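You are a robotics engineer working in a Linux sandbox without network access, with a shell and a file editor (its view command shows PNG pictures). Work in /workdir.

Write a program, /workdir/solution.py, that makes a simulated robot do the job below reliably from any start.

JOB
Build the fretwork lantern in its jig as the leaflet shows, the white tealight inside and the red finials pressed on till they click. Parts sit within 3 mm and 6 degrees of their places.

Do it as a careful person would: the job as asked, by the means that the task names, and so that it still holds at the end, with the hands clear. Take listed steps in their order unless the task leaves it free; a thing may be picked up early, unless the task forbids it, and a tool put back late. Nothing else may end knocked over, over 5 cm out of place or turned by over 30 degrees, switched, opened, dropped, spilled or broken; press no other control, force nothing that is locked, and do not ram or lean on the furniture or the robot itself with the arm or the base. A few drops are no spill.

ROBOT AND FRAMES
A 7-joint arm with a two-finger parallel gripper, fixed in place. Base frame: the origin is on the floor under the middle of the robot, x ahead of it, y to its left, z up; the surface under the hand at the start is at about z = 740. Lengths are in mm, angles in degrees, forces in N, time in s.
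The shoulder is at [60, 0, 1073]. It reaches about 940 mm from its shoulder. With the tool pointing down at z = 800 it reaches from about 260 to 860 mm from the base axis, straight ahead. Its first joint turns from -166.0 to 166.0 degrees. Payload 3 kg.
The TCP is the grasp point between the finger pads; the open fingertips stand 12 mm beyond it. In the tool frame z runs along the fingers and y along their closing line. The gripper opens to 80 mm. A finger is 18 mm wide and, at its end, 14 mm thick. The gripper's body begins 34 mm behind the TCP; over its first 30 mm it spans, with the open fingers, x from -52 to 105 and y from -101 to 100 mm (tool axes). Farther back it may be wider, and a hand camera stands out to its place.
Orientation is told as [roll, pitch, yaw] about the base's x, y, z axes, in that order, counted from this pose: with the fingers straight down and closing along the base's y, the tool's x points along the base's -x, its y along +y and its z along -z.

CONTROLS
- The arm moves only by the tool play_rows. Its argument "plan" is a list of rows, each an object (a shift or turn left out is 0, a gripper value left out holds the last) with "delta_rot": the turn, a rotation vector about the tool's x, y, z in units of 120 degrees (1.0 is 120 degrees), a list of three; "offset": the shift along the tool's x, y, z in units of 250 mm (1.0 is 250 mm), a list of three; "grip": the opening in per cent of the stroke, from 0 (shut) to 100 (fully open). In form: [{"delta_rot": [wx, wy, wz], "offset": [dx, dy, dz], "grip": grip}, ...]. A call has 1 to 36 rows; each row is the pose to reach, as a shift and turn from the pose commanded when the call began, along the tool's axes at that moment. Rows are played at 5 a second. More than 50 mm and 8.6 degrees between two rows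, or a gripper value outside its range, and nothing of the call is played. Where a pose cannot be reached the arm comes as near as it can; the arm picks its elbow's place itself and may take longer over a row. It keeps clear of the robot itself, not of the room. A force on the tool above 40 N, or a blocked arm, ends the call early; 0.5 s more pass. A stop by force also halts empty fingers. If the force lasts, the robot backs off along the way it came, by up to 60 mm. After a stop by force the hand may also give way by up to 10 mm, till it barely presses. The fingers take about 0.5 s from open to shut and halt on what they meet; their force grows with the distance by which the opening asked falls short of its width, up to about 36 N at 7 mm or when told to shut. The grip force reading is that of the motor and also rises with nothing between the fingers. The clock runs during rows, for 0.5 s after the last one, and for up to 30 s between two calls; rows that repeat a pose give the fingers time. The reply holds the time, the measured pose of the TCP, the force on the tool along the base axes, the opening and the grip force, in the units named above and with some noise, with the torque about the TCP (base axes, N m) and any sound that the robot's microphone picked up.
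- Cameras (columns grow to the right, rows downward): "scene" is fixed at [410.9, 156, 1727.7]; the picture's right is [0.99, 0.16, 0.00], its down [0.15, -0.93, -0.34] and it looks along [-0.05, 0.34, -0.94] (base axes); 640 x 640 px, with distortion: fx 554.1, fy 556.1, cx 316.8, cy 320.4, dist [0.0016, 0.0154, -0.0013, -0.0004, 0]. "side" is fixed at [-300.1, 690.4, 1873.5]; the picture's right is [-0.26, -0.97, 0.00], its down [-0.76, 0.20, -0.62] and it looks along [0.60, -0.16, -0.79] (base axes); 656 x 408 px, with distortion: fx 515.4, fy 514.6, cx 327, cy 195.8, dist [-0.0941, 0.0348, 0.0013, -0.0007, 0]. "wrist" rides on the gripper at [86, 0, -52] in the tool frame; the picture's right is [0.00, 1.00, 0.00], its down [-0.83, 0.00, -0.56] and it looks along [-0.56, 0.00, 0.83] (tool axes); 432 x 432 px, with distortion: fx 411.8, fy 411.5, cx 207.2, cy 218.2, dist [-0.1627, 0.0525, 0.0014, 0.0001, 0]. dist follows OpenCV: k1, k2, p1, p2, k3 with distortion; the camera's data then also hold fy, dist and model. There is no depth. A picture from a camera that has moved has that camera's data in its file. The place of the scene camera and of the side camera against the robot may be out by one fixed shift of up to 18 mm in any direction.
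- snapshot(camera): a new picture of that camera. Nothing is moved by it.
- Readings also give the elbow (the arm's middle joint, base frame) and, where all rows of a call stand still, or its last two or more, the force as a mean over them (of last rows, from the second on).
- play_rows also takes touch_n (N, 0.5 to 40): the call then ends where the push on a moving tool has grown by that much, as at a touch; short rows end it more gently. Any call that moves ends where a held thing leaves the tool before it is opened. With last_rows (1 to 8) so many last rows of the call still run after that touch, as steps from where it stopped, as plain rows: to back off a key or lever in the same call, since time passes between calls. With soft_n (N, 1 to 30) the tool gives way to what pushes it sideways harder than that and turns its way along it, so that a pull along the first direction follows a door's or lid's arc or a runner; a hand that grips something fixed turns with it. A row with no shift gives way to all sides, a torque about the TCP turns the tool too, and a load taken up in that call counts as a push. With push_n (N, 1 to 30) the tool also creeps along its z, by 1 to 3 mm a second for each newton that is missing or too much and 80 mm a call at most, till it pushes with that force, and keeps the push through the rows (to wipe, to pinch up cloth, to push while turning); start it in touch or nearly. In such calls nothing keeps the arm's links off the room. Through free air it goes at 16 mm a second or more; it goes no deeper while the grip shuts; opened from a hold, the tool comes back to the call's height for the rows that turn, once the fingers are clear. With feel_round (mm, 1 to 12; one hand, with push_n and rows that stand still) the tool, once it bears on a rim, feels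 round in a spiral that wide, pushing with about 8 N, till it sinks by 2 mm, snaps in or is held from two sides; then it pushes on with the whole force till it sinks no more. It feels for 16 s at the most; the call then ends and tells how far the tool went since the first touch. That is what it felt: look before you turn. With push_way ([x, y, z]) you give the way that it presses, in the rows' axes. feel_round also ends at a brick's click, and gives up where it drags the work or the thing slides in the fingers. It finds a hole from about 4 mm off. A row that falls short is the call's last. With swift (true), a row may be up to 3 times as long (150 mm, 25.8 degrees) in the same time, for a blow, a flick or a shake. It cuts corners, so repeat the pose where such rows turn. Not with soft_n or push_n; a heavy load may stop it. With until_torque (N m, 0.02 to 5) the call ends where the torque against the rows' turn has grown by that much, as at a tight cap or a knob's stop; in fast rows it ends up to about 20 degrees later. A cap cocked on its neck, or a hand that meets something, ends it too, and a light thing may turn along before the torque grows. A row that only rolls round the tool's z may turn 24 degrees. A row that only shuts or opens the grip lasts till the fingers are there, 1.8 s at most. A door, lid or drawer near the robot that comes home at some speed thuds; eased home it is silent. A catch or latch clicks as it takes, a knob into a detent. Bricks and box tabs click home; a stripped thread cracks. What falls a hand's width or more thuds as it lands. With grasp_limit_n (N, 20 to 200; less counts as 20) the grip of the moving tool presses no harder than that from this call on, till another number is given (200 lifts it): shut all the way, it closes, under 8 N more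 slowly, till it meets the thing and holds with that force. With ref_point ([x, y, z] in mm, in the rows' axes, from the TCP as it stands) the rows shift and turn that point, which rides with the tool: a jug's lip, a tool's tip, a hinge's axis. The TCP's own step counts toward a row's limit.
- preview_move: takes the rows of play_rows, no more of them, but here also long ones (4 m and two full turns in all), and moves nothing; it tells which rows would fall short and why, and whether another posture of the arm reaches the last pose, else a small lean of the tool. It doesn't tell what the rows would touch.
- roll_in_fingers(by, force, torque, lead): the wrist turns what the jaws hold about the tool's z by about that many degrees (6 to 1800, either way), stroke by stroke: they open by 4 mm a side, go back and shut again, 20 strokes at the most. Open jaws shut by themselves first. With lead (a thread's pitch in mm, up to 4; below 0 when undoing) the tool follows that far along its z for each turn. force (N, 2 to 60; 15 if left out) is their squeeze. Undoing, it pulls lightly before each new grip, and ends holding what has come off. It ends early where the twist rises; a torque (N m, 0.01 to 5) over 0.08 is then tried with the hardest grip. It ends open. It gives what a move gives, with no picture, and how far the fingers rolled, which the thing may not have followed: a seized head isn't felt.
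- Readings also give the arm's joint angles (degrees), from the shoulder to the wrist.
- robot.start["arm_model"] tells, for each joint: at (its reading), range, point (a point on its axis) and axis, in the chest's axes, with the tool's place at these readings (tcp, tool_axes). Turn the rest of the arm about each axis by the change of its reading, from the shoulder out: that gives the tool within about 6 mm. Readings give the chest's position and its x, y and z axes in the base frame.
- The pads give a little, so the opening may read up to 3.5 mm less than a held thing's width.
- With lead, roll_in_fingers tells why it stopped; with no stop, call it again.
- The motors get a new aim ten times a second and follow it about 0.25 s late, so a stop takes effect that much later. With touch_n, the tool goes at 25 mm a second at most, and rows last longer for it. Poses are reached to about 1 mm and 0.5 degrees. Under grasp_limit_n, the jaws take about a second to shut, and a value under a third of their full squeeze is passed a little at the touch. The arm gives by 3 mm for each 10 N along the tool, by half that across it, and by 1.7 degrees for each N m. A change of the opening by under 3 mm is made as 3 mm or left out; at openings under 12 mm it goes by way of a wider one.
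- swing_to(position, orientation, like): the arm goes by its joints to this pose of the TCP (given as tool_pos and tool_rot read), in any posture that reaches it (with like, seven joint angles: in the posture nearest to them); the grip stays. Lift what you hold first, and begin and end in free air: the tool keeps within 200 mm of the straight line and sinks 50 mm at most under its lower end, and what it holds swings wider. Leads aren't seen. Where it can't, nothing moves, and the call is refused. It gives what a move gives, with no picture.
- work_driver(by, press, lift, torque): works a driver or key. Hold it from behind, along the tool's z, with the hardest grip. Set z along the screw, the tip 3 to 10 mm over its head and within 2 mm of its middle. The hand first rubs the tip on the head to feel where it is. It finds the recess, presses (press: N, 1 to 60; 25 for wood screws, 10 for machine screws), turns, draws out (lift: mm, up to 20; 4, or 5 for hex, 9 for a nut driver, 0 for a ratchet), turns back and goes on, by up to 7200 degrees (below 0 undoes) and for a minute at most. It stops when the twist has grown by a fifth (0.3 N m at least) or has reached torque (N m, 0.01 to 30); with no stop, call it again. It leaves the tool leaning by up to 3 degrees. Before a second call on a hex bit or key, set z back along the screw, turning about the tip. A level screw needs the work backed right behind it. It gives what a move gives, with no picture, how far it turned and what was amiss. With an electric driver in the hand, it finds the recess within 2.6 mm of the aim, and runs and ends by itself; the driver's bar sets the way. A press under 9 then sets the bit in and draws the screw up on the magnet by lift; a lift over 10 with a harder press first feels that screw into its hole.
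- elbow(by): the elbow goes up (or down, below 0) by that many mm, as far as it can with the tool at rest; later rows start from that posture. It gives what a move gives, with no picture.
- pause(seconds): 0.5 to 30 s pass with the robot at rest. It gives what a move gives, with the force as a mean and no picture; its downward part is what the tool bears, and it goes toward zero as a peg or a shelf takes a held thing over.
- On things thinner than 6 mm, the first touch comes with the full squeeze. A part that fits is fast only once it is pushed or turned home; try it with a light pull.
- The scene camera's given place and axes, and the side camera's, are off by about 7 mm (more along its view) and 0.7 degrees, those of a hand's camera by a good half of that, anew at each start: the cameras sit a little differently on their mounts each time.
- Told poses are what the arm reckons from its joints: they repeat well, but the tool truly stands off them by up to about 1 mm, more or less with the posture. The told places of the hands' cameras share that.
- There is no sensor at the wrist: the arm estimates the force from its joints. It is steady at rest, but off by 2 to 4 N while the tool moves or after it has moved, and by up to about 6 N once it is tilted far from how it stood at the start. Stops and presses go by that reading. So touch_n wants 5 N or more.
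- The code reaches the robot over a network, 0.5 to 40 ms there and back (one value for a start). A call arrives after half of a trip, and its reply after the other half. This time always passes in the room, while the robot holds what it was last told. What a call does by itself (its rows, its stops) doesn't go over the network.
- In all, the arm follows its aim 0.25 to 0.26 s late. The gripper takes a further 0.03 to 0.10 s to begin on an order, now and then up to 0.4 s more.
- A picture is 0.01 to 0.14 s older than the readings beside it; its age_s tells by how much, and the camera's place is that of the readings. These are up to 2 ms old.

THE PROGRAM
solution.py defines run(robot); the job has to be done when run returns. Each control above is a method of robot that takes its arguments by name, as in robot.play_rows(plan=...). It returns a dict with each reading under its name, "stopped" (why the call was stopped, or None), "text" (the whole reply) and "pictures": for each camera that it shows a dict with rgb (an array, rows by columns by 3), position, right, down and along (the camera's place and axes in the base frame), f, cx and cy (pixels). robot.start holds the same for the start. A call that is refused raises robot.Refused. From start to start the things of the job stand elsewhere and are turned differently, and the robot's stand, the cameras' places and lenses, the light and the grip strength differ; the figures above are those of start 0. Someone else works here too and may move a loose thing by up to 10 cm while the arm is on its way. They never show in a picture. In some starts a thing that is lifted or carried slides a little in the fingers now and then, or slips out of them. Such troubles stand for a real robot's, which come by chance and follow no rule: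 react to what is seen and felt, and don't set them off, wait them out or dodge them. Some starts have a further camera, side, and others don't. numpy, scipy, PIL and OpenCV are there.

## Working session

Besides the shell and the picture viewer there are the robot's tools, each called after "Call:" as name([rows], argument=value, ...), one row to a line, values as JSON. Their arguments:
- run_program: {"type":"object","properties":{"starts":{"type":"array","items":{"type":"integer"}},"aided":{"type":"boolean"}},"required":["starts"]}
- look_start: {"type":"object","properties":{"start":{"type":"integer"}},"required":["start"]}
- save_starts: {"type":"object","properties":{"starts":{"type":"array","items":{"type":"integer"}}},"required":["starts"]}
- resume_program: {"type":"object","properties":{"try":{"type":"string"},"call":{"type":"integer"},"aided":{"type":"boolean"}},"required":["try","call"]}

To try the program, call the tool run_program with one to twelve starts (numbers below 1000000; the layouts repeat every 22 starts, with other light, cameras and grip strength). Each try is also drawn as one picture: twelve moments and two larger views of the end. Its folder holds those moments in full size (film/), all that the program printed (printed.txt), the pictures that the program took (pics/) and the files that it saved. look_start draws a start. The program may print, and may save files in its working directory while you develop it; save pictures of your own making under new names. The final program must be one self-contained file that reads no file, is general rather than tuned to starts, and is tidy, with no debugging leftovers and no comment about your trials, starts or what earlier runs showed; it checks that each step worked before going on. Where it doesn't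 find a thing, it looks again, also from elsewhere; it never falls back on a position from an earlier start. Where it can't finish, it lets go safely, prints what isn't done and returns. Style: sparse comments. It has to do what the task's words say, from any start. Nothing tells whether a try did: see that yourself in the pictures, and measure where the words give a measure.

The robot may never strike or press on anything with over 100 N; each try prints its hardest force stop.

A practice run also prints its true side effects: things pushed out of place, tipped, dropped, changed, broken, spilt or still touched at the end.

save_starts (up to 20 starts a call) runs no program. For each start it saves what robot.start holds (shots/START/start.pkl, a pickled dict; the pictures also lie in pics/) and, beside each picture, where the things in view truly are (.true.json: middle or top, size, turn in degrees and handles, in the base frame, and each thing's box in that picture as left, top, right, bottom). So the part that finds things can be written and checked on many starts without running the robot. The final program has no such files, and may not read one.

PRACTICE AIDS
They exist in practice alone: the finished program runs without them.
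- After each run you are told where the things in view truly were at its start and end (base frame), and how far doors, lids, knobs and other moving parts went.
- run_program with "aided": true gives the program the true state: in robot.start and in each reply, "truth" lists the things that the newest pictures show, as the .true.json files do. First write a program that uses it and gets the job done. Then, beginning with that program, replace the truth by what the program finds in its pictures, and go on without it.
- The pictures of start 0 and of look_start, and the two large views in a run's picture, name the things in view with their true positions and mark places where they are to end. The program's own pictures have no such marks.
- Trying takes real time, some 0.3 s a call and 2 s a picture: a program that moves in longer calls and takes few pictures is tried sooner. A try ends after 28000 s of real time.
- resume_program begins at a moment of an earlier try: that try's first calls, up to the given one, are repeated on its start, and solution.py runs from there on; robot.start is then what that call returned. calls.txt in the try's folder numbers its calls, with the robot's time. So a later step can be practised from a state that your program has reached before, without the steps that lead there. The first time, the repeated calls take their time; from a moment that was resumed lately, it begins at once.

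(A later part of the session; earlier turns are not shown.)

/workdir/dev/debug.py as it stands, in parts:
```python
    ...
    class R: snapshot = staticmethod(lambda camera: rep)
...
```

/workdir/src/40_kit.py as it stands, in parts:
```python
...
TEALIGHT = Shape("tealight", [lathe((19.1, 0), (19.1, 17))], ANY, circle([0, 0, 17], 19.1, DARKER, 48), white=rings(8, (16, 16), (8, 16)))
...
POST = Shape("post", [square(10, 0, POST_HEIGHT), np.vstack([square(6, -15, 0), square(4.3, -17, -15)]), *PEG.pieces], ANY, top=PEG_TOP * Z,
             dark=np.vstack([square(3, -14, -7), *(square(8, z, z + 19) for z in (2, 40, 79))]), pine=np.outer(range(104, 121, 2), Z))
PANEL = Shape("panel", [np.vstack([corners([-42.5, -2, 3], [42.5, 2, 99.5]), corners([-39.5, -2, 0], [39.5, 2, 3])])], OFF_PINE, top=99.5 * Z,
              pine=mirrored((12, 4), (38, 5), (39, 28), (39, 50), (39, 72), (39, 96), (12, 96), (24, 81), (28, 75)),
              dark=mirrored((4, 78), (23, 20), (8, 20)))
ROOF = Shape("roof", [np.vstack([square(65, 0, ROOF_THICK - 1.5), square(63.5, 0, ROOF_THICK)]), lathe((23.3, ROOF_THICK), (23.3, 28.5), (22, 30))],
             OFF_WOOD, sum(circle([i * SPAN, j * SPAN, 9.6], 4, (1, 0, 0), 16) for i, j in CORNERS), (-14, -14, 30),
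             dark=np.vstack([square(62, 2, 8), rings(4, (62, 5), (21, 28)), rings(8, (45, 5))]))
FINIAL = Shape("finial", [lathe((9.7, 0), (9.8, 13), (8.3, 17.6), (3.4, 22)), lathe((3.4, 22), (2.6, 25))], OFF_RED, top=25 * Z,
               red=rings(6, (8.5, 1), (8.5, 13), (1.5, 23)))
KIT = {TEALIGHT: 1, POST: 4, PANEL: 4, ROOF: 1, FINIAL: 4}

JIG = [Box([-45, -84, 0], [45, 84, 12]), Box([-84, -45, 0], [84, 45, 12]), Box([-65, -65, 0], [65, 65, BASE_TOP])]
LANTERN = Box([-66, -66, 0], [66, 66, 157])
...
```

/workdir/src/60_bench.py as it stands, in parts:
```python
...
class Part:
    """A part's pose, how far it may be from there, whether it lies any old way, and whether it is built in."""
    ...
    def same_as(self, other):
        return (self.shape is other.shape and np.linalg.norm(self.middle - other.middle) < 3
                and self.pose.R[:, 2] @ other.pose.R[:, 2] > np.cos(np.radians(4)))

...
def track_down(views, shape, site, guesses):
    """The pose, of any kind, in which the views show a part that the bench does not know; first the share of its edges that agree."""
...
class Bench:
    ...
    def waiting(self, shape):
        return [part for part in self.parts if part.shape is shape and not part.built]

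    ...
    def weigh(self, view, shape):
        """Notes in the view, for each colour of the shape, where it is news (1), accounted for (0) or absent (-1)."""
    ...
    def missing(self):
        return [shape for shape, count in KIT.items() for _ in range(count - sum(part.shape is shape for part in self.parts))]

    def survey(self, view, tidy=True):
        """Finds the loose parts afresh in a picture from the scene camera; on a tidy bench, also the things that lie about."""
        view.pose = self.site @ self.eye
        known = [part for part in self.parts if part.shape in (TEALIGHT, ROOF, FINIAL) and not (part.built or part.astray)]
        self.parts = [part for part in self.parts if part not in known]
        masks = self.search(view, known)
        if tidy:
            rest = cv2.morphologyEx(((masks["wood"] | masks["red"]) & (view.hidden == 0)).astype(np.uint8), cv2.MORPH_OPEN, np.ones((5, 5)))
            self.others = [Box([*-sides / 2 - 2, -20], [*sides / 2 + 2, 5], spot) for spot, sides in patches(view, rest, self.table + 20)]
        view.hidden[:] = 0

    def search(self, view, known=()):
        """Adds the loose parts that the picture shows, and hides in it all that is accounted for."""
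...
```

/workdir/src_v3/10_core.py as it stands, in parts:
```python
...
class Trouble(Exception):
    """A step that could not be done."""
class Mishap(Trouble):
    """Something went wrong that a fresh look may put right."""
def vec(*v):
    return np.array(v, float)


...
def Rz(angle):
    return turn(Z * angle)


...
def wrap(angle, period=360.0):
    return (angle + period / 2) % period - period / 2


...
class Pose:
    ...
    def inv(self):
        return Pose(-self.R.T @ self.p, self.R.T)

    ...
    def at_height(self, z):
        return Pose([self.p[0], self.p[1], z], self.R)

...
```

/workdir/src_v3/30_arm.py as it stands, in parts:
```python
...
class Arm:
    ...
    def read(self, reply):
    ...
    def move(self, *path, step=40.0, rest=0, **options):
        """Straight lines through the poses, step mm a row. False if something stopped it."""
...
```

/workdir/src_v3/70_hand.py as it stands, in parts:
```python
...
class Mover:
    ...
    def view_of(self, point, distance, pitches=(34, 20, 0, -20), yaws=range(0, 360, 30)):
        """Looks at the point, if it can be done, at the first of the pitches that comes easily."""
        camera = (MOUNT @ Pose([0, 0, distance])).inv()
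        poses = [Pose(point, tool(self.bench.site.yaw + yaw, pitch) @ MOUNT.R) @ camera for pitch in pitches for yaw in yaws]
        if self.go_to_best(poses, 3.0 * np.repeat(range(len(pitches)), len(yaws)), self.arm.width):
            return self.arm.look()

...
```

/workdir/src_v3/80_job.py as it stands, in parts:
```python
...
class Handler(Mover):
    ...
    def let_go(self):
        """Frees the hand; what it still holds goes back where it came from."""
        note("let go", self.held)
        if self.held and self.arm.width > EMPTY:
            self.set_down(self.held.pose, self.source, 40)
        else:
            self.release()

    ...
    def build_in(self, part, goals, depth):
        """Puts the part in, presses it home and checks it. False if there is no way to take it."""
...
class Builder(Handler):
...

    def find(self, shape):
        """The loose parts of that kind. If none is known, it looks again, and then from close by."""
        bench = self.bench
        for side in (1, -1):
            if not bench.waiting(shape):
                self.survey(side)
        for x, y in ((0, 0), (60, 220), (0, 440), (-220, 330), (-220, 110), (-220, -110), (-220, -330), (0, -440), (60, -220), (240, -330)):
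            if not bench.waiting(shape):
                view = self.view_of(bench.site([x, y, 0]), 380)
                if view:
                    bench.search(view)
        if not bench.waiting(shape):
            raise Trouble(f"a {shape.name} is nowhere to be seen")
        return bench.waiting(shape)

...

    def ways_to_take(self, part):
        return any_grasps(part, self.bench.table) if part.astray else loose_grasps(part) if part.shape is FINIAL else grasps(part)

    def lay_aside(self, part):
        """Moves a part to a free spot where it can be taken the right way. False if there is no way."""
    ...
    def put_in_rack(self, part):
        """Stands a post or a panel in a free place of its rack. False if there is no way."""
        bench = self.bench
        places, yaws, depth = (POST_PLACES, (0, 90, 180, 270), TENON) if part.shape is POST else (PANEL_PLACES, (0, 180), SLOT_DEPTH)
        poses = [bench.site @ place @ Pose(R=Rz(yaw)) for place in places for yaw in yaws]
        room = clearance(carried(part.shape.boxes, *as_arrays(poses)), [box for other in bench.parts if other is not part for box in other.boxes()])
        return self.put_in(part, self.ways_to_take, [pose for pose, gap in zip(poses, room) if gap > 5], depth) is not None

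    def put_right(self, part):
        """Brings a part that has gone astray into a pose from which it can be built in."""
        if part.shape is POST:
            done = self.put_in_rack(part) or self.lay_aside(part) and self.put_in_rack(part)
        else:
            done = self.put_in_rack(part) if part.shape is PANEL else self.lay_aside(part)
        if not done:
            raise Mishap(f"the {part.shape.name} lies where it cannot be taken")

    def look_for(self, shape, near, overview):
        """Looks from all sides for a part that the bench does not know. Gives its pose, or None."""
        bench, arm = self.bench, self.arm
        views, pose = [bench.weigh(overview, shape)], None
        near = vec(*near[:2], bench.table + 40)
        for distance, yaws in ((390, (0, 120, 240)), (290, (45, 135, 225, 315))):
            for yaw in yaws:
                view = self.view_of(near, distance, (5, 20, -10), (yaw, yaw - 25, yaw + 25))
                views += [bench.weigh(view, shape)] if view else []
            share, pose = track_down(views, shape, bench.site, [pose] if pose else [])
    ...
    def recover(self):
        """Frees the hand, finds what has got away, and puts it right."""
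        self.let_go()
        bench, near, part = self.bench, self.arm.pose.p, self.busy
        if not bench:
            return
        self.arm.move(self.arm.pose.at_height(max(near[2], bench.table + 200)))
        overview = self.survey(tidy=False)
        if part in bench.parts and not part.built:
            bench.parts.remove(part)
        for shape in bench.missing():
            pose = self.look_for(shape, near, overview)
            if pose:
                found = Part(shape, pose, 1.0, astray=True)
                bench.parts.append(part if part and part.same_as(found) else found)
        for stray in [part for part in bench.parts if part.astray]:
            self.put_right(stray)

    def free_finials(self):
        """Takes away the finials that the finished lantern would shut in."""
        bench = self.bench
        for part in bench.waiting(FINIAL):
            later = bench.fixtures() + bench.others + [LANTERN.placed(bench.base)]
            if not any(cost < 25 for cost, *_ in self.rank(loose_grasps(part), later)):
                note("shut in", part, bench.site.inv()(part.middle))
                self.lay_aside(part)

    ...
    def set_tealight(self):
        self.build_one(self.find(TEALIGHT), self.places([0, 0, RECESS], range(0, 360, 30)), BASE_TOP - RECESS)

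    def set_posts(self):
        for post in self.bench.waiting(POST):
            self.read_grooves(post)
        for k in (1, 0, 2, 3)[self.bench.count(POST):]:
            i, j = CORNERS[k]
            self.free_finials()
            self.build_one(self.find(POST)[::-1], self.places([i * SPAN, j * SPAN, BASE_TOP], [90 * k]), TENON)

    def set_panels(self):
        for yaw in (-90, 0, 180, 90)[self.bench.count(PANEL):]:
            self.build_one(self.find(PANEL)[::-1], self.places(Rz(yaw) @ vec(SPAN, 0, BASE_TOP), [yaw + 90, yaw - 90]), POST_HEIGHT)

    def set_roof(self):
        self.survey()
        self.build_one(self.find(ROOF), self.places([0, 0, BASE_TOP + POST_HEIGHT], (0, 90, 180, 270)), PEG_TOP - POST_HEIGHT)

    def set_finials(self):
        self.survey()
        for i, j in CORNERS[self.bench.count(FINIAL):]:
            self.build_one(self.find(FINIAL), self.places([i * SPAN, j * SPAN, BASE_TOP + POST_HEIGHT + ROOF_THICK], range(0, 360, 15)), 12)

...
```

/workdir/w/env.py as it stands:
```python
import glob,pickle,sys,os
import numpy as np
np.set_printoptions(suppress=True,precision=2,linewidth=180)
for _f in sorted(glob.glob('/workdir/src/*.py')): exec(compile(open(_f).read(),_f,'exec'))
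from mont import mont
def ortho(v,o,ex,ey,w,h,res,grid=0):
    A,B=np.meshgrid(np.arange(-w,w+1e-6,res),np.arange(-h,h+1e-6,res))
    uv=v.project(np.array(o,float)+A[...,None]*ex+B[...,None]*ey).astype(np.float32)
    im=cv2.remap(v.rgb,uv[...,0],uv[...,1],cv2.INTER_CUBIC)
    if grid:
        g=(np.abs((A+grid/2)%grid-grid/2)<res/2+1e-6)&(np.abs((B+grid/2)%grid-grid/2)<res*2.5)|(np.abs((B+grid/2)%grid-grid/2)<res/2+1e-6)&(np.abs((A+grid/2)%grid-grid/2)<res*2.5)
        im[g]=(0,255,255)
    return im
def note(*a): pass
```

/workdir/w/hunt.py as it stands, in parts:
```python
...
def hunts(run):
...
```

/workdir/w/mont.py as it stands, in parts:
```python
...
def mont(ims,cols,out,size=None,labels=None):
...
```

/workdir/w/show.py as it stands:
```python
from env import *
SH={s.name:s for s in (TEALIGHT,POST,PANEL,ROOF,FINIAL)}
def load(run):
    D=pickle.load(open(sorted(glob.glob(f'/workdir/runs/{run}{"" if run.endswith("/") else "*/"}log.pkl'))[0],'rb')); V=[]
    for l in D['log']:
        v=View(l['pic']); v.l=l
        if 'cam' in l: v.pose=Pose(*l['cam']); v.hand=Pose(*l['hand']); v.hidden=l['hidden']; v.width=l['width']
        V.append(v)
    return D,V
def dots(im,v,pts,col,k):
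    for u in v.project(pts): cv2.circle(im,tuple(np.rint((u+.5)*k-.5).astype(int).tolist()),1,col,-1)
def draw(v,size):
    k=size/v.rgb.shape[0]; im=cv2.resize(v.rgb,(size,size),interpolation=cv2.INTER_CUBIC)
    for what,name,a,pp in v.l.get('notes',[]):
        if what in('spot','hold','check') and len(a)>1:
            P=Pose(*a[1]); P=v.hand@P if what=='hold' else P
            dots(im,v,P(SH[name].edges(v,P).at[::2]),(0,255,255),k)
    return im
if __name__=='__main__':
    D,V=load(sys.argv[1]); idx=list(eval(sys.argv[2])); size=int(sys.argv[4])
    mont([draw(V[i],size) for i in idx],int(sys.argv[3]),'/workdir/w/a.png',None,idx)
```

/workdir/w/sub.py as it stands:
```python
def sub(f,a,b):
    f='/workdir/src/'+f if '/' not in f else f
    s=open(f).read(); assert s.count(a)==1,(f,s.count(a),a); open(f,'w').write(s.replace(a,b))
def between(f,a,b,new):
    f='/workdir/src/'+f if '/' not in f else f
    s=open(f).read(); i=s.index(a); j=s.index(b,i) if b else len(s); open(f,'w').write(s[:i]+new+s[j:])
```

```bash
cd /workdir && cat dev/debug.py dev/drop.py dev/e9.py dev/p1.py dev/p2.py dev/f1.py w/mkres.py w/sub.py
```

```text
# ---- dev only
import pickle, time, traceback
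np.set_printoptions(suppress=True, precision=2, linewidth=220)
LOG = []; B = [None]; T0 = time.time(); OUT = open('notes.txt', 'w')
def say(*a):
    print(*a, file=OUT, flush=True)
def _truth(part, near):
    t = [x for x in (LAST[0] or []) if part.shape.name in x['name']]
    return min(t, key=lambda x: np.linalg.norm(np.array(x['centre']) - near), default=None)
LAST = [None]
def rel(a, b):
    d = a.inv() @ b
    return np.r_[d.p, turn_of(d.R)]
def note(what, part=None, *a):
    b = B[0]; arm = b.arm
    if what == 'look':
        arm.look(); t = _truth(part, arm.pose.p) if part else None
        if t: say(f"{arm.reply['clock']:6.1f} #{len(LOG)-1} look {part.shape.name} w {arm.width}", arm.pose.inv()(t['centre']).round(1), t['tilt'])
        return
    s = f"{arm.reply['clock']:6.1f} #{len(LOG)-1} {what} {part.shape.name if part else ''}"
    if LOG: LOG[-1].setdefault('notes', []).append((what, part.shape.name if part else None, [(x.p, x.R) if isinstance(x, Pose) else x for x in a if not isinstance(x, Grasp)], (part.pose.p, part.pose.R) if part else None))
    if what == 'spot':
        t = _truth(part, a[1](part.shape.middle))
        say(s, f'{a[0]:.2f}', 'moved', a[1].p - part.pose.p, np.round(part.pose.gap(a[1])[1], 1), 'site', b.bench.site.inv()(a[1].p), ('true', np.array(t['centre']) - a[1](part.shape.middle)) if t else '')
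    elif what == 'hold':
        if a[0]: say(s, 'SLID', a[0])
    elif what == 'check':
        say(s, f'{a[0]:.2f}', a[2])
    elif what == 'grip':
        say(s, a[0], 'F', arm.reply['grasp_force'], arm.force, 'err', rel(a[1].pose, arm.pose), 'rot', np.round(arm.reply['tool_rot']), 'q', arm.q.round())
    else:
        say(s, *a, 'z', round(arm.pose.p[2], 1), 'F', arm.force, 'STOP' if arm.stopped else '')
_look, _over, _read = Arm.look, Arm.overview, Arm.read
def look(self):
    rep = self.robot.snapshot(camera='wrist'); LAST[0] = rep.get('truth')
    class R: snapshot = staticmethod(lambda camera: rep)
    robot, self.robot = self.robot, R
    try: v = _look(self)
    finally: self.robot = robot
    b = B[0]
    LOG.append(dict(pic=rep['pictures']['wrist'], truth=rep.get('truth'), cam=(v.pose.p, v.pose.R), hand=(v.hand.p, v.hand.R), told=(v.told.p, v.told.R), joints=v.joints, width=self.width, hidden=v.hidden.copy(),
                    held=b.held.shape.name if b.held else None, hold=(b.hold.p, b.hold.R) if b.held else None, clock=self.reply['clock']))
    return v
def overview(self, camera='scene'):
    rep = self.robot.snapshot(camera=camera); LAST[0] = rep.get('truth')
    LOG.append(dict(pic=rep['pictures'][camera], truth=rep.get('truth'), scene=True, clock=self.reply['clock']))
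    return View(rep['pictures'][camera])
KEYS = {'heard', 'mean force', "joints allow a turn about the tool's z of", 'stopped', 'text', 'clock', 'tool_pos', 'tool_rot', 'contact_force', 'wrist_torque', 'width', 'grasp_force', 'joint angles', 'elbow', 'chest position', 'chest axes', 'pictures', 'arm_model', 'truth', 'taken', 'stops so far'}
def read(self, reply):
    _read(self, reply)
    extra = {k: v for k, v in reply.items() if k not in KEYS and not k.startswith('stopped in')}
    if extra or reply.get('heard') or (self.stopped and 'as much as was asked' not in str(self.stopped)): say(f"{reply['clock']:6.1f}    >>", str(self.stopped)[:90], extra, reply.get('heard'), 'z', round(self.pose.p[2], 1), 'F', self.force, 'w', self.width)
Arm.look, Arm.overview, Arm.read = look, overview, read
_init, _cal = Mover.__init__, Mover.calibrate
def init(self, robot):
    B[0] = self; _init(self, robot)
def calibrate(self):
    _cal(self); say('mount', rel(MOUNT, self.arm.mount), 'je', self.arm.joint_error, 'site', self.bench.site.p, round(self.bench.site.yaw, 2), 'base', rel(self.bench.site, self.bench.base))
Mover.__init__, Mover.calibrate = init, calibrate
_run = run
def run(robot):
    try: _run(robot)
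    except Exception: say(traceback.format_exc()); print(traceback.format_exc()[-600:])
    b = B[0]
    print('clock', b.arm.reply['clock'], 'real', round(time.time() - T0))
    pickle.dump(dict(log=LOG, site=(b.bench.site.p, b.bench.site.R) if b.bench else None, base=(b.bench.base.p, b.bench.base.R) if b.bench else None), open('log.pkl', 'wb'))
RNG = [None]
def drop_in_transit(b, goal, like, u):
    arm = b.arm; (first, last), postures = b.route(goal, like)
    P = [arm.pose.toward(first, t) for t in np.linspace(0, 1, 7)[1:]]
    q = np.linspace(postures[1], postures[-2], max(14, int(np.abs(postures[1] - postures[-2]).max() / 7)))
    P += [Pose(p, R) for p, R in zip(*arm.chain.forward(q)[:2])][1:] + [last.toward(goal, t) for t in np.linspace(0, 1, 4)[1:]] + [goal] * 2
    k = int(u * (len(P) - 2)); P = P[:k + 2]; w = arm.width
    while len(P) > 30:
        arm.play(P[:20]); P = P[20:]; k -= 20
    back = arm.aim.inv()
    rows = [{"offset": (d.p / 250).tolist(), "delta_rot": (turn_of(d.R) / 120).tolist()} for d in (back @ p for p in P)]
    for r in rows[k:]: r['grip'] = (w + 8) / 0.8
    arm.read(arm.robot.play_rows(plan=rows)); arm.aim = arm.pose
    say('DROP', b.held.shape.name, round(u, 2), 'at', b.bench.site.inv()(arm.pose.p))
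    arm.grip(0)
_travel = Mover.travel
PLAN = {}
def travel(self, goal, like=None, detour=True):
    if self.held and PLAN.get(self.held.shape) and not self.held.astray and not getattr(self, 'recovering', False) and like is not None:
        u = PLAN[self.held.shape].pop(0)
        if u is not None:
            drop_in_transit(self, goal, like, u)
            raise Mishap('dropped (dev)')
    return _travel(self, goal, like, detour)
Mover.travel = travel
_recover = Builder.recover
def recover(self):
    self.recovering = True
    try: _recover(self)
    finally: self.recovering = False
Builder.recover = recover
_look_for = Builder.look_for
def look_for(self, shape, near, overview):
    n0 = len(LOG)
    for t in LAST[0] or []:
        if shape.name in t['name']: say('   true', t['name'], self.bench.site.inv()(t['centre']).round(), t['tilt'], round(wrap(t['yaw'] - self.bench.site.yaw)))
    b = self.bench
    LOG[-1].setdefault('hunts', []).append(dict(shape=shape.name, near=near, first=n0, eye=(b.eye.p, b.eye.R), leaflet=(b.leaflet.p, b.leaflet.R), others=[(o.pose.p, o.pose.R, o.half) for o in b.others],
        parts=[(p.shape.name, p.pose.p, p.pose.R, p.slack, p.built) for p in b.parts]))
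    h = LOG[-1]['hunts'][-1]
    pose = _look_for(self, shape, near, overview)
    h['last'] = len(LOG)
    if pose:
        t = _truth(Part(shape, pose, 0), pose(shape.middle))
        if t: say('   FOUND err', np.array(t['centre']) - pose(shape.middle), 'tilt', t['tilt'], round(np.degrees(np.arccos(pose.R[2, 2])), 1))
    return pose
Builder.look_for = look_for
def _run(robot):
    b = Builder(robot); rng = np.random.default_rng(int(abs(robot.start['tool_pos'][0] * 10) + abs(robot.start['tool_pos'][1] * 1000)))
    U = lambda: rng.uniform(0.02, 0.98)
    PLAN.update(DROPS(rng, U))
    say({k.name: v for k, v in PLAN.items()})
    for step in (b.begin, b.set_tealight, b.set_posts, b.set_panels, b.set_roof, b.set_finials)[:UPTO]:
        try: b.persist(step)
        except Trouble as e:
            say('TROUBLE', step.__name__, e); print('TROUBLE', step.__name__, e)
            break
    b.let_go(); b.stand_aside()
UPTO = 3
DROPS = lambda rng, U: {TEALIGHT: [U()], POST: [U(), None, U(), None, U()]}
UPTO = 6
def DROPS(rng, U):
    if rng.random() < 0.67:
        k = rng.integers(4)
        return {PANEL: [None] * k + [U(), None, U()]}
    return {FINIAL: [None, U(), U(), None, U()], ROOF: [U()]}
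def _run(robot):
    b, part = resumed(robot); arm, site = b.arm, b.bench.site
    def tell(what):
        arm.look()
        t = min([x for x in LAST[0] if 'panel' in x['name']], key=lambda x: np.linalg.norm(np.array(x['centre']) - arm.pose.p), default=None)
        say(what, 'tcp', site.inv()(arm.pose.p).round(1), 'F', site.R.T @ arm.force, 'w', arm.width, t and (site.inv()(t['centre']).round(1), t['tilt'], round(wrap(t['yaw'] - site.yaw))), arm.stopped and arm.stopped[:40])
    foot, n, L = site([-110, 296, 0]), -site.R[:, 0], 99.5
    for trial, (lean, pre, end, side) in enumerate([(12, 0.5, 90, 90), (0, 1.2, 90, 90), (20, 1.2, 91, 90), (12, 0.5, 90, 0)]):
        arm.grip(0)
        def at(theta, roll, R0, r):
            R = turn(np.cross(Z, n) * roll) @ R0; s, c = np.sin(np.radians(theta)), np.cos(np.radians(theta))
            tip = vec(0, -np.sign(R0[:, 1] @ n) * 14, 12) if side else vec(-np.sign(R0[:, 0] @ n) * 9, 0, 12)
            return Pose(foot + n * (2.5 * s + r * c) + Z * (r * s + 1.3 * c) - R @ tip, R)
        b.go_to_best([at(0, 0, tool(site.yaw + y), L + 45) + 30 * Z for y in (side, side - 180)], 0, 0); R0 = arm.aim.R
        arm.move(at(0, 0, R0, L + 45), step=5, touch_n=7); arm.settle(at(0, 0, R0, L + 45))
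        arm.move(at(0, 0, R0, L - 8), step=2, touch_n=7); tell('pushed')
        r = L + (arm.pose.p - at(0, 0, R0, L).p) @ n; say('r', r)
        P = lambda u: at(u, np.interp(u, (50, 90), (0, -lean)), R0, r - np.interp(u, (60, 90), (1.5, pre)))
        arm.move(*[P(u) for u in np.arange(2.5, 61, 2.5)]); tell('60')
        arm.move(*[P(u) for u in np.arange(62.5, 81, 2.5)]); tell('80')
        arm.move(*[P(u) for u in np.linspace(82, end, 6)], rest=2); tell('end')
        arm.move(arm.aim + 6 * Z, step=1); tell('lift')
        arm.move(arm.aim + 40 * Z); tell('clear')
        # knock it over outward
        arm.move(Pose(foot - 25 * n + 150 * Z, R0)); arm.move(Pose(foot - 25 * n + 100 * Z, R0), touch_n=7); arm.move(Pose(foot + 30 * n + 100 * Z, R0), step=4); arm.move(arm.aim + 40 * Z); tell('knocked')
# usage: mkres.py run/ hunt_index  -> dev/res.py (resumed(robot) gives a Builder), prints the call number
from hunt import *
import re
run,k=sys.argv[1],int(sys.argv[2])
b,shape,views,t,i=hunts(run)[k]
v=views[-1]; m=v.hand.inv()@v.pose
l=[l for l in open(f'/workdir/runs/{run}notes.txt') if l.startswith('mount')][0]
je=[float(x) for x in re.search(r'je \[(.*?)\]',l)[1].split()]
P=lambda a:f'Pose({a.p.tolist()},{a.R.tolist()})'
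s=f'''
def resumed(robot):
    st = dict(robot.start); st['arm_model'] = {pickle.load(open(f"/workdir/shots/{int(run.split('start')[1][:-1])%22}/start.pkl","rb"))["arm_model"]!r} if 'arm_model' not in st else st['arm_model']
    b = Builder.__new__(Builder); B[0] = b; robot.start.update(arm_model=st['arm_model'])
    b.arm = Arm(robot); b.held = b.hold = b.busy = b.grasp = b.gripped = b.source = None
    b.arm.mount, b.arm.joint_error = {P(m)}, np.array({je}); b.arm.read(b.arm.reply); b.arm.aim = b.arm.pose
    b.bench = Bench({P(b.site)}, {P(b.eye)}, {P(b.leaflet)}); b.bench.base = {P(b.base)}
    b.bench.others = [{",".join(f"Box(-vec(*{o.half.tolist()}),{o.half.tolist()},{P(o.pose)})" for o in b.others)}]
    b.bearing = {heading(views[0].on_level(views[0].centre,TABLE)[0])}
'''
for p in b.parts: s+=f'    b.bench.parts.append(Part({p.shape.name.upper()}, {P(p.pose)}, {p.slack})); b.bench.parts[-1].built = {p.built}\n'
for u in views: b.weigh(u,shape)
share,pose=track_down(views[:4],shape,b.site,[]); share,pose=track_down(views,shape,b.site,[pose])
s+=f'    return b, Part({shape.name.upper()}, {P(pose)}, 1.0, True)\n'
open('/workdir/dev/res.py','w').write(s)
c=views[0].l['clock']; print('clock',c, b.site.inv()(pose(shape.middle)), b.site.R.T@pose.R)
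for l in open(f'/workdir/runs/{run}calls.txt'):
    mm=re.search(r'([\d.]+) s',l)
    if mm and abs(float(mm[1])-c)<1.5: print(l.strip()[:150])
def sub(f,a,b):
    f='/workdir/src/'+f if '/' not in f else f
    s=open(f).read(); assert s.count(a)==1,(f,s.count(a),a); open(f,'w').write(s.replace(a,b))
def between(f,a,b,new):
    f='/workdir/src/'+f if '/' not in f else f
    s=open(f).read(); i=s.index(a); j=s.index(b,i) if b else len(s); open(f,'w').write(s[:i]+new+s[j:])
```

```bash
cd /workdir && cat w/hunt.py w/hard.py w/hunt2.py && grep -h "true panel\|FOUND\|DROP\|TROUBLE" runs/019_start{1,3,13,14,15,16,19,21}/notes.txt | grep -v "1[0-9]* *\] 0\.[0-9] \| 290\. " | cut -c1-130 | head -70
```

```text
from show import *
def hunts(run):
    D,V=load(run); out=[]
    for i,v in enumerate(V):
        for h in v.l.get('hunts',[]):
            b=Bench(Pose(*D['site']),Pose(*h['eye']),Pose(*h['leaflet'])); b.base=Pose(*D['base'])
            b.others=[Box(-hh,hh,Pose(p,R)) for p,R,hh in h['others']]
            for n,p,R,sl,bu in h['parts']:
                q=Part(SH[n],Pose(p,R),sl); q.built=bu; b.parts.append(q)
            sc=[u for u in V[:i+1] if u.l.get('scene')][-1]; sc.pose=b.site@b.eye
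            views=[sc]+V[h['first']:h.get('last',len(V))]
            shape=SH[h['shape']]
            tr=[t for u in views for t in u.l['truth'] or [] if shape.name in t['name']]
            known=[p.middle for p in b.parts if p.shape is shape]
            tr=[t for t in tr if all(np.linalg.norm(np.array(t['centre'])-k)>8 for k in known)]
            out.append((b,shape,views,tr[0] if tr else None,i))
    return out
def evid(v,shape):
    im=v.rgb.copy()
    for c,col in zip(shape.dabs,((0,255,0),(255,0,255))):
        im[v.evidence[c]>0.5]=col
    return im
if __name__=='__main__':
    ims=[]
    for run,k in eval(sys.argv[1]):
        b,shape,views,t,i=hunts(run)[k]
        for v in views[:4]:
            b.weigh(v,shape); ims+=[evid(v,shape) if len(sys.argv)>2 else v.rgb]
    mont(ims,4,'/workdir/w/a.png',400)
from hunt import *
import dry, time
def setup(run,k):
    b,shape,views,t,i=hunts(run)[k]
    for v in views: b.weigh(v,shape)
    share,pose=track_down(views[:4],shape,b.site,[]); share,pose=track_down(views,shape,b.site,[pose])
    s=int(run.split('start')[1].strip('/'))%22
    m=dry.make(s); m.bench=b; part=Part(shape,pose,1.0,True); b.parts.append(part)
    return m,part,views
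def why(m,part):
    G=any_grasps(part,m.bench.table); obs=m.bench.obstacles(part); print(len(G),'grasps')
    if not G: return
    p,R=as_arrays([g.pose for g in G]); T=table_top(m.bench.table)
    tips=clearance(fingers(p,R,[g.opening for g in G]),obs); body=clearance(carried(BODY,p,R),obs+[T])
    q,spare=m.arm.chain.inverse([g.pose for g in G]); wr=clearance(links(m.arm.chain,q),obs+[T])
    ok=np.array([tips>0.8,body>2.5,spare>4,wr>5]); print(ok.sum(1),'both',ok[:2].all(0).sum(),'all',ok.all(0).sum())
    for i in np.argsort(-np.minimum(tips-0.8,body-2.5))[:6]: print(m.bench.site.inv()(p[i]).round(),(m.bench.site.R.T@R[i])[:,2].round(2),(m.bench.site.R.T@R[i])[:,0].round(2),tips[i].round(1),body[i].round(1),spare[i].round(),wr[i].round())
if __name__=='__main__':
    for run,k in eval(sys.argv[1]):
        m,part,views=setup(run,k); print(run,k,m.bench.leaflet.p); why(m,part)
        dry.EV.clear()
        try: m.put_right(part); print('ok',dry.EV)
        except Trouble as e: print(e,dry.EV)
from hunt import *
import time, multiprocessing as mp
OUT=[]
import env
def note(what,part,*a): OUT.append(a)
env.note=note
def job(r):
    res=[]
    for k,(b,shape,views,t,i) in enumerate(hunts(r)):
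        if len(sys.argv)>2 and shape.name not in sys.argv[2]: continue
        for v in views: b.weigh(v,shape)
        pose=None; s=f'{r[:11]} {k} {shape.name} n{len(views)} true {b.site.inv()(t["centre"]).round() if t else None} {t and t["tilt"]}'
        for vs in (views[:4],views):
            t0=time.time(); share,pose=track_down(vs,shape,b.site,[pose] if pose else [])
            if pose and t: s+=f' | sc {OUT[-1][0][0]:.0f} sh {share:.2f} err {np.linalg.norm(np.array(t["centre"])-pose(shape.middle+(2.5*Z if shape is POST else 0))):.1f} tilt {np.degrees(np.arccos(pose.R[2,2])):.0f} {time.time()-t0:.0f}s'
            else: s+=f' | none {share:.2f}'
        res.append(s)
    return res
if __name__=='__main__':
    runs=[os.path.basename(d)+'/' for d in sorted(glob.glob('/workdir/runs/'+sys.argv[1]))]
    with mp.Pool(os.cpu_count()) as P:
        for res in P.imap(job,runs):
            for s in res: print(s,flush=True)
DROP panel 0.78 at [-47.89   0.69 274.77]
TROUBLE set_panels a panel is nowhere to be seen
DROP panel 0.5 at [ 58.01 131.89 275.36]
   FOUND err [-0.33  0.11 -1.91] tilt 90 90.1
TROUBLE set_panels the panel lies where it cannot be taken
DROP panel 0.55 at [-20.27 145.35 273.27]
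   FOUND err [0.61 0.56 0.39] tilt 90 90.2
TROUBLE set_panels the panel lies where it cannot be taken
DROP panel 0.86 at [ -0.63 -48.52 263.54]
   FOUND err [-0.15  0.18 -0.37] tilt 50 50.6
TROUBLE set_panels the panel lies where it cannot be taken
DROP panel 0.31 at [-66.01 255.58 274.09]
   FOUND err [-0.67 -0.21 -0.96] tilt 90 89.9
TROUBLE set_panels the panel lies where it cannot be taken
DROP panel 0.15 at [ 27.17 288.95 251.31]
   FOUND err [ 0.67 -0.23  0.92] tilt 16 15.9
DROP panel 0.88 at [-47.52   0.01 257.96]
TROUBLE set_panels a panel is nowhere to be seen
DROP panel 0.61 at [ 58.02  48.04 265.87]
   FOUND err [-0.57  1.68 -0.39] tilt 90 89.9
TROUBLE set_panels the panel lies where it cannot be taken
   FOUND err [-0.35 -0.73  0.82] tilt 3 2.5
DROP panel 0.3 at [-63.85 257.33 254.75]
   FOUND err [ 0.73 -0.48  0.1 ] tilt 105 105.9
TROUBLE set_panels the panel lies where it cannot be taken
```

```bash
cd /workdir && cp -r src src_v4 && cd w && cat > /tmp/e1.py <<'EOF'
from sub import *
F='80_job.py'
between(F,'    def find(self, shape):','    def ways_to_take','''    def look_for(self, shape, near):
        """Looks from all sides for a part that the bench does not know. Gives it, or None."""
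        bench, pose = self.bench, None
        views, spot = [bench.weigh(self.survey(tidy=False), shape)], vec(*near[:2], bench.table + 40)
        if shape not in bench.missing():
            return None
        for distance, yaws in ((390, (0, 120, 240)), (290, (45, 135, 225, 315)), (240, (0, 90, 180, 270))):
            for yaw in yaws:
                view = self.view_of(spot, distance, (5, 20, -10), (yaw, yaw - 25, yaw + 25))
                views += [bench.weigh(view, shape)] if view else []
            share, pose = track_down(views, shape, bench.site, [pose] if pose else [])
            note("looked for", None, shape.name, share, pose and bench.site.inv()(pose(shape.middle)), pose and (bench.site.R.T @ pose.R)[:, 2])
            if share > 0.55 and len(views) > 4 and np.linalg.norm(pose(shape.middle) - spot) < 60:
                return Part(shape, pose, 1.0, astray=True)
            if share > 0.25:
                spot = pose(shape.middle)

    def find(self, shape):
        """The loose parts of that kind. If none is known, it looks again, and then from close by."""
        bench = self.bench
        for side in (1, -1):
            if not bench.waiting(shape):
                self.survey(side)
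        for x, y in ((0, 0), (60, 220), (0, 440), (-220, 330), (-220, 110), (-220, -110), (-220, -330), (0, -440), (60, -220), (240, -330)):
            if not bench.waiting(shape) and shape in LOOSE:
                view = self.view_of(bench.site([x, y, 0]), 380)
                if view:
                    bench.search(view)
        for y in (0, 250):
            if not bench.waiting(shape):
                bench.parts += filter(None, [self.look_for(shape, bench.site([0, y, 0]))])
        if not bench.waiting(shape):
            raise Trouble(f"a {shape.name} is nowhere to be seen")
        return bench.waiting(shape)[::1 if shape in LOOSE else -1]

    def places(self, offset, yaws):
        return [self.bench.base @ Pose(offset, Rz(yaw)) for yaw in yaws]

    def build_one(self, shape, *place):
        """Builds in a part of that kind; first it sees to those gone astray, and makes room where none can be taken."""
        for _ in range(12):
            parts = self.find(shape)
            if any(self.put_right(part) for part in parts if part.astray):
                continue
            if any(self.build_in(part, *place) for part in parts if not part.astray):
                return
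            near = [other for kind in LOOSE[::-1] for other in self.bench.waiting(kind)
                    if any(np.linalg.norm(other.middle - part.middle) < 130 for part in parts)]
            if not any(self.lay_aside(other) for other in near):
                break
        raise Mishap(f"no {shape.name} can be taken")

''')
between(F,'    def put_right','    def free_finials','''    def put_right(self, part):
        """Brings a part that has gone astray nearer to a pose from which it can be built in. False if there is no way."""
        if part.shape in LOOSE:
            return self.lay_aside(part)
        return self.put_in_rack(part) or self.lay_aside(part)

    def recover(self):
        """Frees the hand and finds afresh the part that it was busy with."""
        self.let_go()
        bench, near, part = self.bench, self.arm.pose.p, self.busy
        if part:
            bench.parts = [other for other in bench.parts if other is not part]
            found = self.look_for(part.shape, near)
            if found:
                bench.parts.append(part if part.same_as(found) else found)
            self.busy = None

''')
sub(F,'self.build_one(self.find(TEALIGHT), self','self.build_one(TEALIGHT, self')
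sub(F,'self.build_one(self.find(POST)[::-1], self','self.build_one(POST, self')
sub(F,'self.build_one(self.find(PANEL)[::-1], self','self.build_one(PANEL, self')
sub(F,'self.build_one(self.find(ROOF), self','self.build_one(ROOF, self')
sub(F,'self.build_one(self.find(FINIAL), self','self.build_one(FINIAL, self')
sub('40_kit.py','KIT = {TEALIGHT: 1, POST: 4, PANEL: 4, ROOF: 1, FINIAL: 4}\n','KIT = {TEALIGHT: 1, POST: 4, PANEL: 4, ROOF: 1, FINIAL: 4}\nLOOSE = (TEALIGHT, ROOF, FINIAL)\n')
sub('60_bench.py','part.shape in (TEALIGHT, ROOF, FINIAL) and not','part.shape in LOOSE and not')
EOF
python3 /tmp/e1.py; cd ..; cat w/dry.py; cat w/show.py; cat w/env.py
```

```text
from env import *
from sites import site_of
from lay import truth
import time
EV=[]
class Rb:
    class Refused(Exception): pass
class FakeArm(Arm):
    def __init__(s,st):
        s.chain=Chain(st); s.q=np.array(st['joint angles']); p,R=s.chain.forward(s.q)[:2]; s.pose=s.aim=Pose(p[0],R[0]); s.width=80; s.stopped=None; s.reply={'heard':'snap'}; s.expect=None
    def move(s,*path,grip=None,**o):
        for g in path:
            q,sp=s.chain.inverse([g],s.q)
            if np.linalg.norm(s.chain.forward(q)[0][0]-g.p)>1.5: EV.append('UNREACH')
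            s.q=q[0]; s.pose=s.aim=g
        if grip is not None: s.width=grip
        return True
    def settle(s,*a): pass
    def swing(s,like): s.q=like; p,R=s.chain.forward(like)[:2]; s.pose=s.aim=Pose(p[0],R[0]); return True
    def grip(s,o,limit=0): s.width=max(o,s.expect) if o==0 and s.expect else o; return s.width
    def look(s): return None
class Dry(Builder):
    def survey(s,side=1,tidy=True): s.stand_aside(side)
    def spot(s,part,view): part.slack=0.5
    def check_hold(s): pass
    def in_place(s,part): return True
    def read_grooves(s,p): p.pose=p.pose@Pose(R=Rz(90*np.random.randint(4)))
    def choose(s,part,*a):
        r=Builder.choose(s,part,*a)
        if r: s.arm.expect=r[0].width; s.last=r[0]
        return r
    def lower(s,goal,depth,tip): s.arm.move(goal); return 0
    def lay_aside(s,part):
        xy=s.bench.site.inv()(part.middle); r=Builder.lay_aside(s,part)
        n=sum(p.built for p in s.bench.parts)
        EV.append(f"[{n}:({xy[0]:.0f},{xy[1]:.0f})"+(f" c{s.last.cost:.0f}]" if r else " NO]")); return r
    def press(s,part,f): s.arm.expect=None; Builder.press(s,part,f); return 0
    def build_in(s,part,*a):
        r=Builder.build_in(s,part,*a)
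        if not r and part.shape is not FINIAL: EV.append('NOWAY '+part.shape.name)
        return r
_C={}
def layout(s):
    f=f'/workdir/w/cache/lay{s}.pkl'
    if os.path.exists(f): return pickle.load(open(f,'rb'))
    st=pickle.load(open(f'/workdir/shots/{s}/start.pkl','rb')); T=site_of(s)
    run=sorted(glob.glob(f'/workdir/runs/*_start{s}/log.pkl')); b=None
    for r in run[::-1]:
        try: D=pickle.load(open(r,'rb'))
        except Exception: continue
        if not isinstance(D,dict): continue
        sc=[l for l in D['log'] if l.get('scene')]
        if sc and sc[0]['clock']<30:
            v=View(sc[0]['pic']); b=Bench.seen_in(v); break
    if b is None: v=View(st['pictures']['scene']); b=Bench.seen_in(v)
    b.site=b.base=T; b.stock(); b.survey(v)
    out=dict(leaflet=(b.leaflet.p,b.leaflet.R),parts=[(p.shape.name,p.pose.p,p.pose.R) for p in b.parts[8:]],others=[(o.pose.p,o.pose.R,o.half) for o in b.others])
    os.makedirs('/workdir/w/cache',exist_ok=True); pickle.dump(out,open(f,'wb')); return out
SH={s.name:s for s in (TEALIGHT,POST,PANEL,ROOF,FINIAL)}
def make(s,cls=Dry):
    st=pickle.load(open(f'/workdir/shots/{s}/start.pkl','rb')); L=layout(s); T=site_of(s)
    b=Bench(T,Pose(),Pose(*L['leaflet'])); b.stock()
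    b.parts+=[Part(SH[n],Pose(p,R),3.0) for n,p,R in L['parts']]
    b.others=[Box(-h,h,Pose(p,R)) for p,R,h in L['others']]
    r=Rb(); r.start=st; m=cls(r); m.arm=FakeArm(st); m.bench=b; return m
def go(m):
    EV.clear()
    try:
        for f in (m.set_tealight,m.set_posts,m.set_panels,m.set_roof,m.set_finials): f()
    except Trouble as e: EV.append('TROUBLE '+str(e))
if __name__=='__main__':
  for s in eval(sys.argv[1]):
    m=make(s); t0=time.time(); n=len(m.bench.parts); go(m)
    print(s,n,len(m.bench.others),sum(p.built for p in m.bench.parts),' '.join(EV),round(time.time()-t0),flush=True)
from env import *
SH={s.name:s for s in (TEALIGHT,POST,PANEL,ROOF,FINIAL)}
def load(run):
    D=pickle.load(open(sorted(glob.glob(f'/workdir/runs/{run}{"" if run.endswith("/") else "*/"}log.pkl'))[0],'rb')); V=[]
    for l in D['log']:
        v=View(l['pic']); v.l=l
        if 'cam' in l: v.pose=Pose(*l['cam']); v.hand=Pose(*l['hand']); v.hidden=l['hidden']; v.width=l['width']
        V.append(v)
    return D,V
def dots(im,v,pts,col,k):
    for u in v.project(pts): cv2.circle(im,tuple(np.rint((u+.5)*k-.5).astype(int).tolist()),1,col,-1)
def draw(v,size):
    k=size/v.rgb.shape[0]; im=cv2.resize(v.rgb,(size,size),interpolation=cv2.INTER_CUBIC)
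    for what,name,a,pp in v.l.get('notes',[]):
        if what in('spot','hold','check') and len(a)>1:
            P=Pose(*a[1]); P=v.hand@P if what=='hold' else P
            dots(im,v,P(SH[name].edges(v,P).at[::2]),(0,255,255),k)
    return im
if __name__=='__main__':
    D,V=load(sys.argv[1]); idx=list(eval(sys.argv[2])); size=int(sys.argv[4])
    mont([draw(V[i],size) for i in idx],int(sys.argv[3]),'/workdir/w/a.png',None,idx)
import glob,pickle,sys,os
import numpy as np
np.set_printoptions(suppress=True,precision=2,linewidth=180)
for _f in sorted(glob.glob('/workdir/src/*.py')): exec(compile(open(_f).read(),_f,'exec'))
from mont import mont
def ortho(v,o,ex,ey,w,h,res,grid=0):
    A,B=np.meshgrid(np.arange(-w,w+1e-6,res),np.arange(-h,h+1e-6,res))
    uv=v.project(np.array(o,float)+A[...,None]*ex+B[...,None]*ey).astype(np.float32)
    im=cv2.remap(v.rgb,uv[...,0],uv[...,1],cv2.INTER_CUBIC)
    if grid:
        g=(np.abs((A+grid/2)%grid-grid/2)<res/2+1e-6)&(np.abs((B+grid/2)%grid-grid/2)<res*2.5)|(np.abs((B+grid/2)%grid-grid/2)<res/2+1e-6)&(np.abs((A+grid/2)%grid-grid/2)<res*2.5)
        im[g]=(0,255,255)
    return im
def note(*a): passTraceback (most recent call last):
  File "/tmp/e1.py", line 1, in <module>
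    from sub import *
ModuleNotFoundError: No module named 'sub'
```

```bash
cd /workdir/w && python3 - <<'EOF'
s=open('/tmp/e1.py').read()
s=s.replace('''    def look_for(self, shape, near):
        """Looks from all sides for a part that the bench does not know. Gives it, or None."""
        bench, pose = self.bench, None
        views, spot = [bench.weigh(self.survey(tidy=False), shape)], vec(*near[:2], bench.table + 40)
        if shape not in bench.missing():
            return None
''','''    def look_for(self, shape, near, overview):
        """Looks from all sides for a part that the bench does not know. Gives it, or None."""
        bench, pose = self.bench, None
        views, spot = [bench.weigh(overview, shape)], vec(*near[:2], bench.table + 40)
''')
s=s.replace("[self.look_for(shape, bench.site([0, y, 0]))]","[self.look_for(shape, bench.site([0, y, 0]), self.survey(tidy=False))]")
s=s.replace('''            bench.parts = [other for other in bench.parts if other is not part]
            found = self.look_for(part.shape, near)
''','''            self.arm.move(self.arm.pose.at_height(max(near[2], bench.table + 200)))
            overview = self.survey(tidy=False)
            bench.parts = [other for other in bench.parts if other is not part]
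            found = part.shape in bench.missing() and self.look_for(part.shape, near, overview)
''')
open('/workdir/w/_e.py','w').write(s)
EOF
python3 _e.py; rm _e.py; cd ..; cat > w/ov.py <<'EOF'
from hunt import *
ims=[]
for run,k in eval(sys.argv[1]):
    b,shape,views,t,i=hunts(run)[k]
    print(run,k,t and (b.site.inv()(t['centre']).round(),t['tilt'],round(wrap(t['yaw']-b.site.yaw))),'leaflet',b.leaflet.p.round(),round(b.leaflet.yaw), 'base at',b.site.inv()([0,0,740]).round())
    v=views[0]; im=ortho(v,b.site([0,60,20]),b.site.R[:,0],-b.site.R[:,1],330,330,1.3)
    ims.append(im)
mont(ims,4,'/workdir/w/a.png',420)
EOF
python3 w/ov.py "[('019_start1/',0),('019_start3/',0),('019_start13/',0),('019_start14/',0),('019_start15/',0),('019_start16/',1),('019_start19/',0),('019_start21/',1)]"
```

```text
019_start1/ 0 (array([-33.,  33.,  73.]), 0, -90) leaflet [154. -56.  -0.] -2 base at [-665.  -41.    1.]
019_start3/ 0 (array([ 98., 304.,  25.]), 90, 1) leaflet [168.  33.  -0.] 5 base at [-665.  -90.   -1.]
019_start13/ 0 (array([ 20., 123.,  25.]), 90, -135) leaflet [178.  50.   0.] -5 base at [-665.  -40.    1.]
019_start14/ 0 (array([10.,  2., 55.]), 50, 179) leaflet [169. 135.  -0.] -2 base at [-665.   10.    0.]
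019_start15/ 0 (array([-170.,  296.,    2.]), 90, -90) leaflet [179.  -0.  -0.] 0 base at [-665.    9.   -0.]
019_start16/ 1 (array([-51.,   9., 150.]), 25, -89) leaflet [191.  -4.  -0.] -1 base at [-665.  -91.    1.]
019_start19/ 0 (array([129., -24.,   2.]), 90, 178) leaflet [184.  32.   0.] 0 base at [-714.  -39.    0.]
019_start21/ 1 (array([-149.,  296.,   16.]), 105, -90) leaflet [161.  82.   0.] -3 base at [-664.   60.    1.]
```

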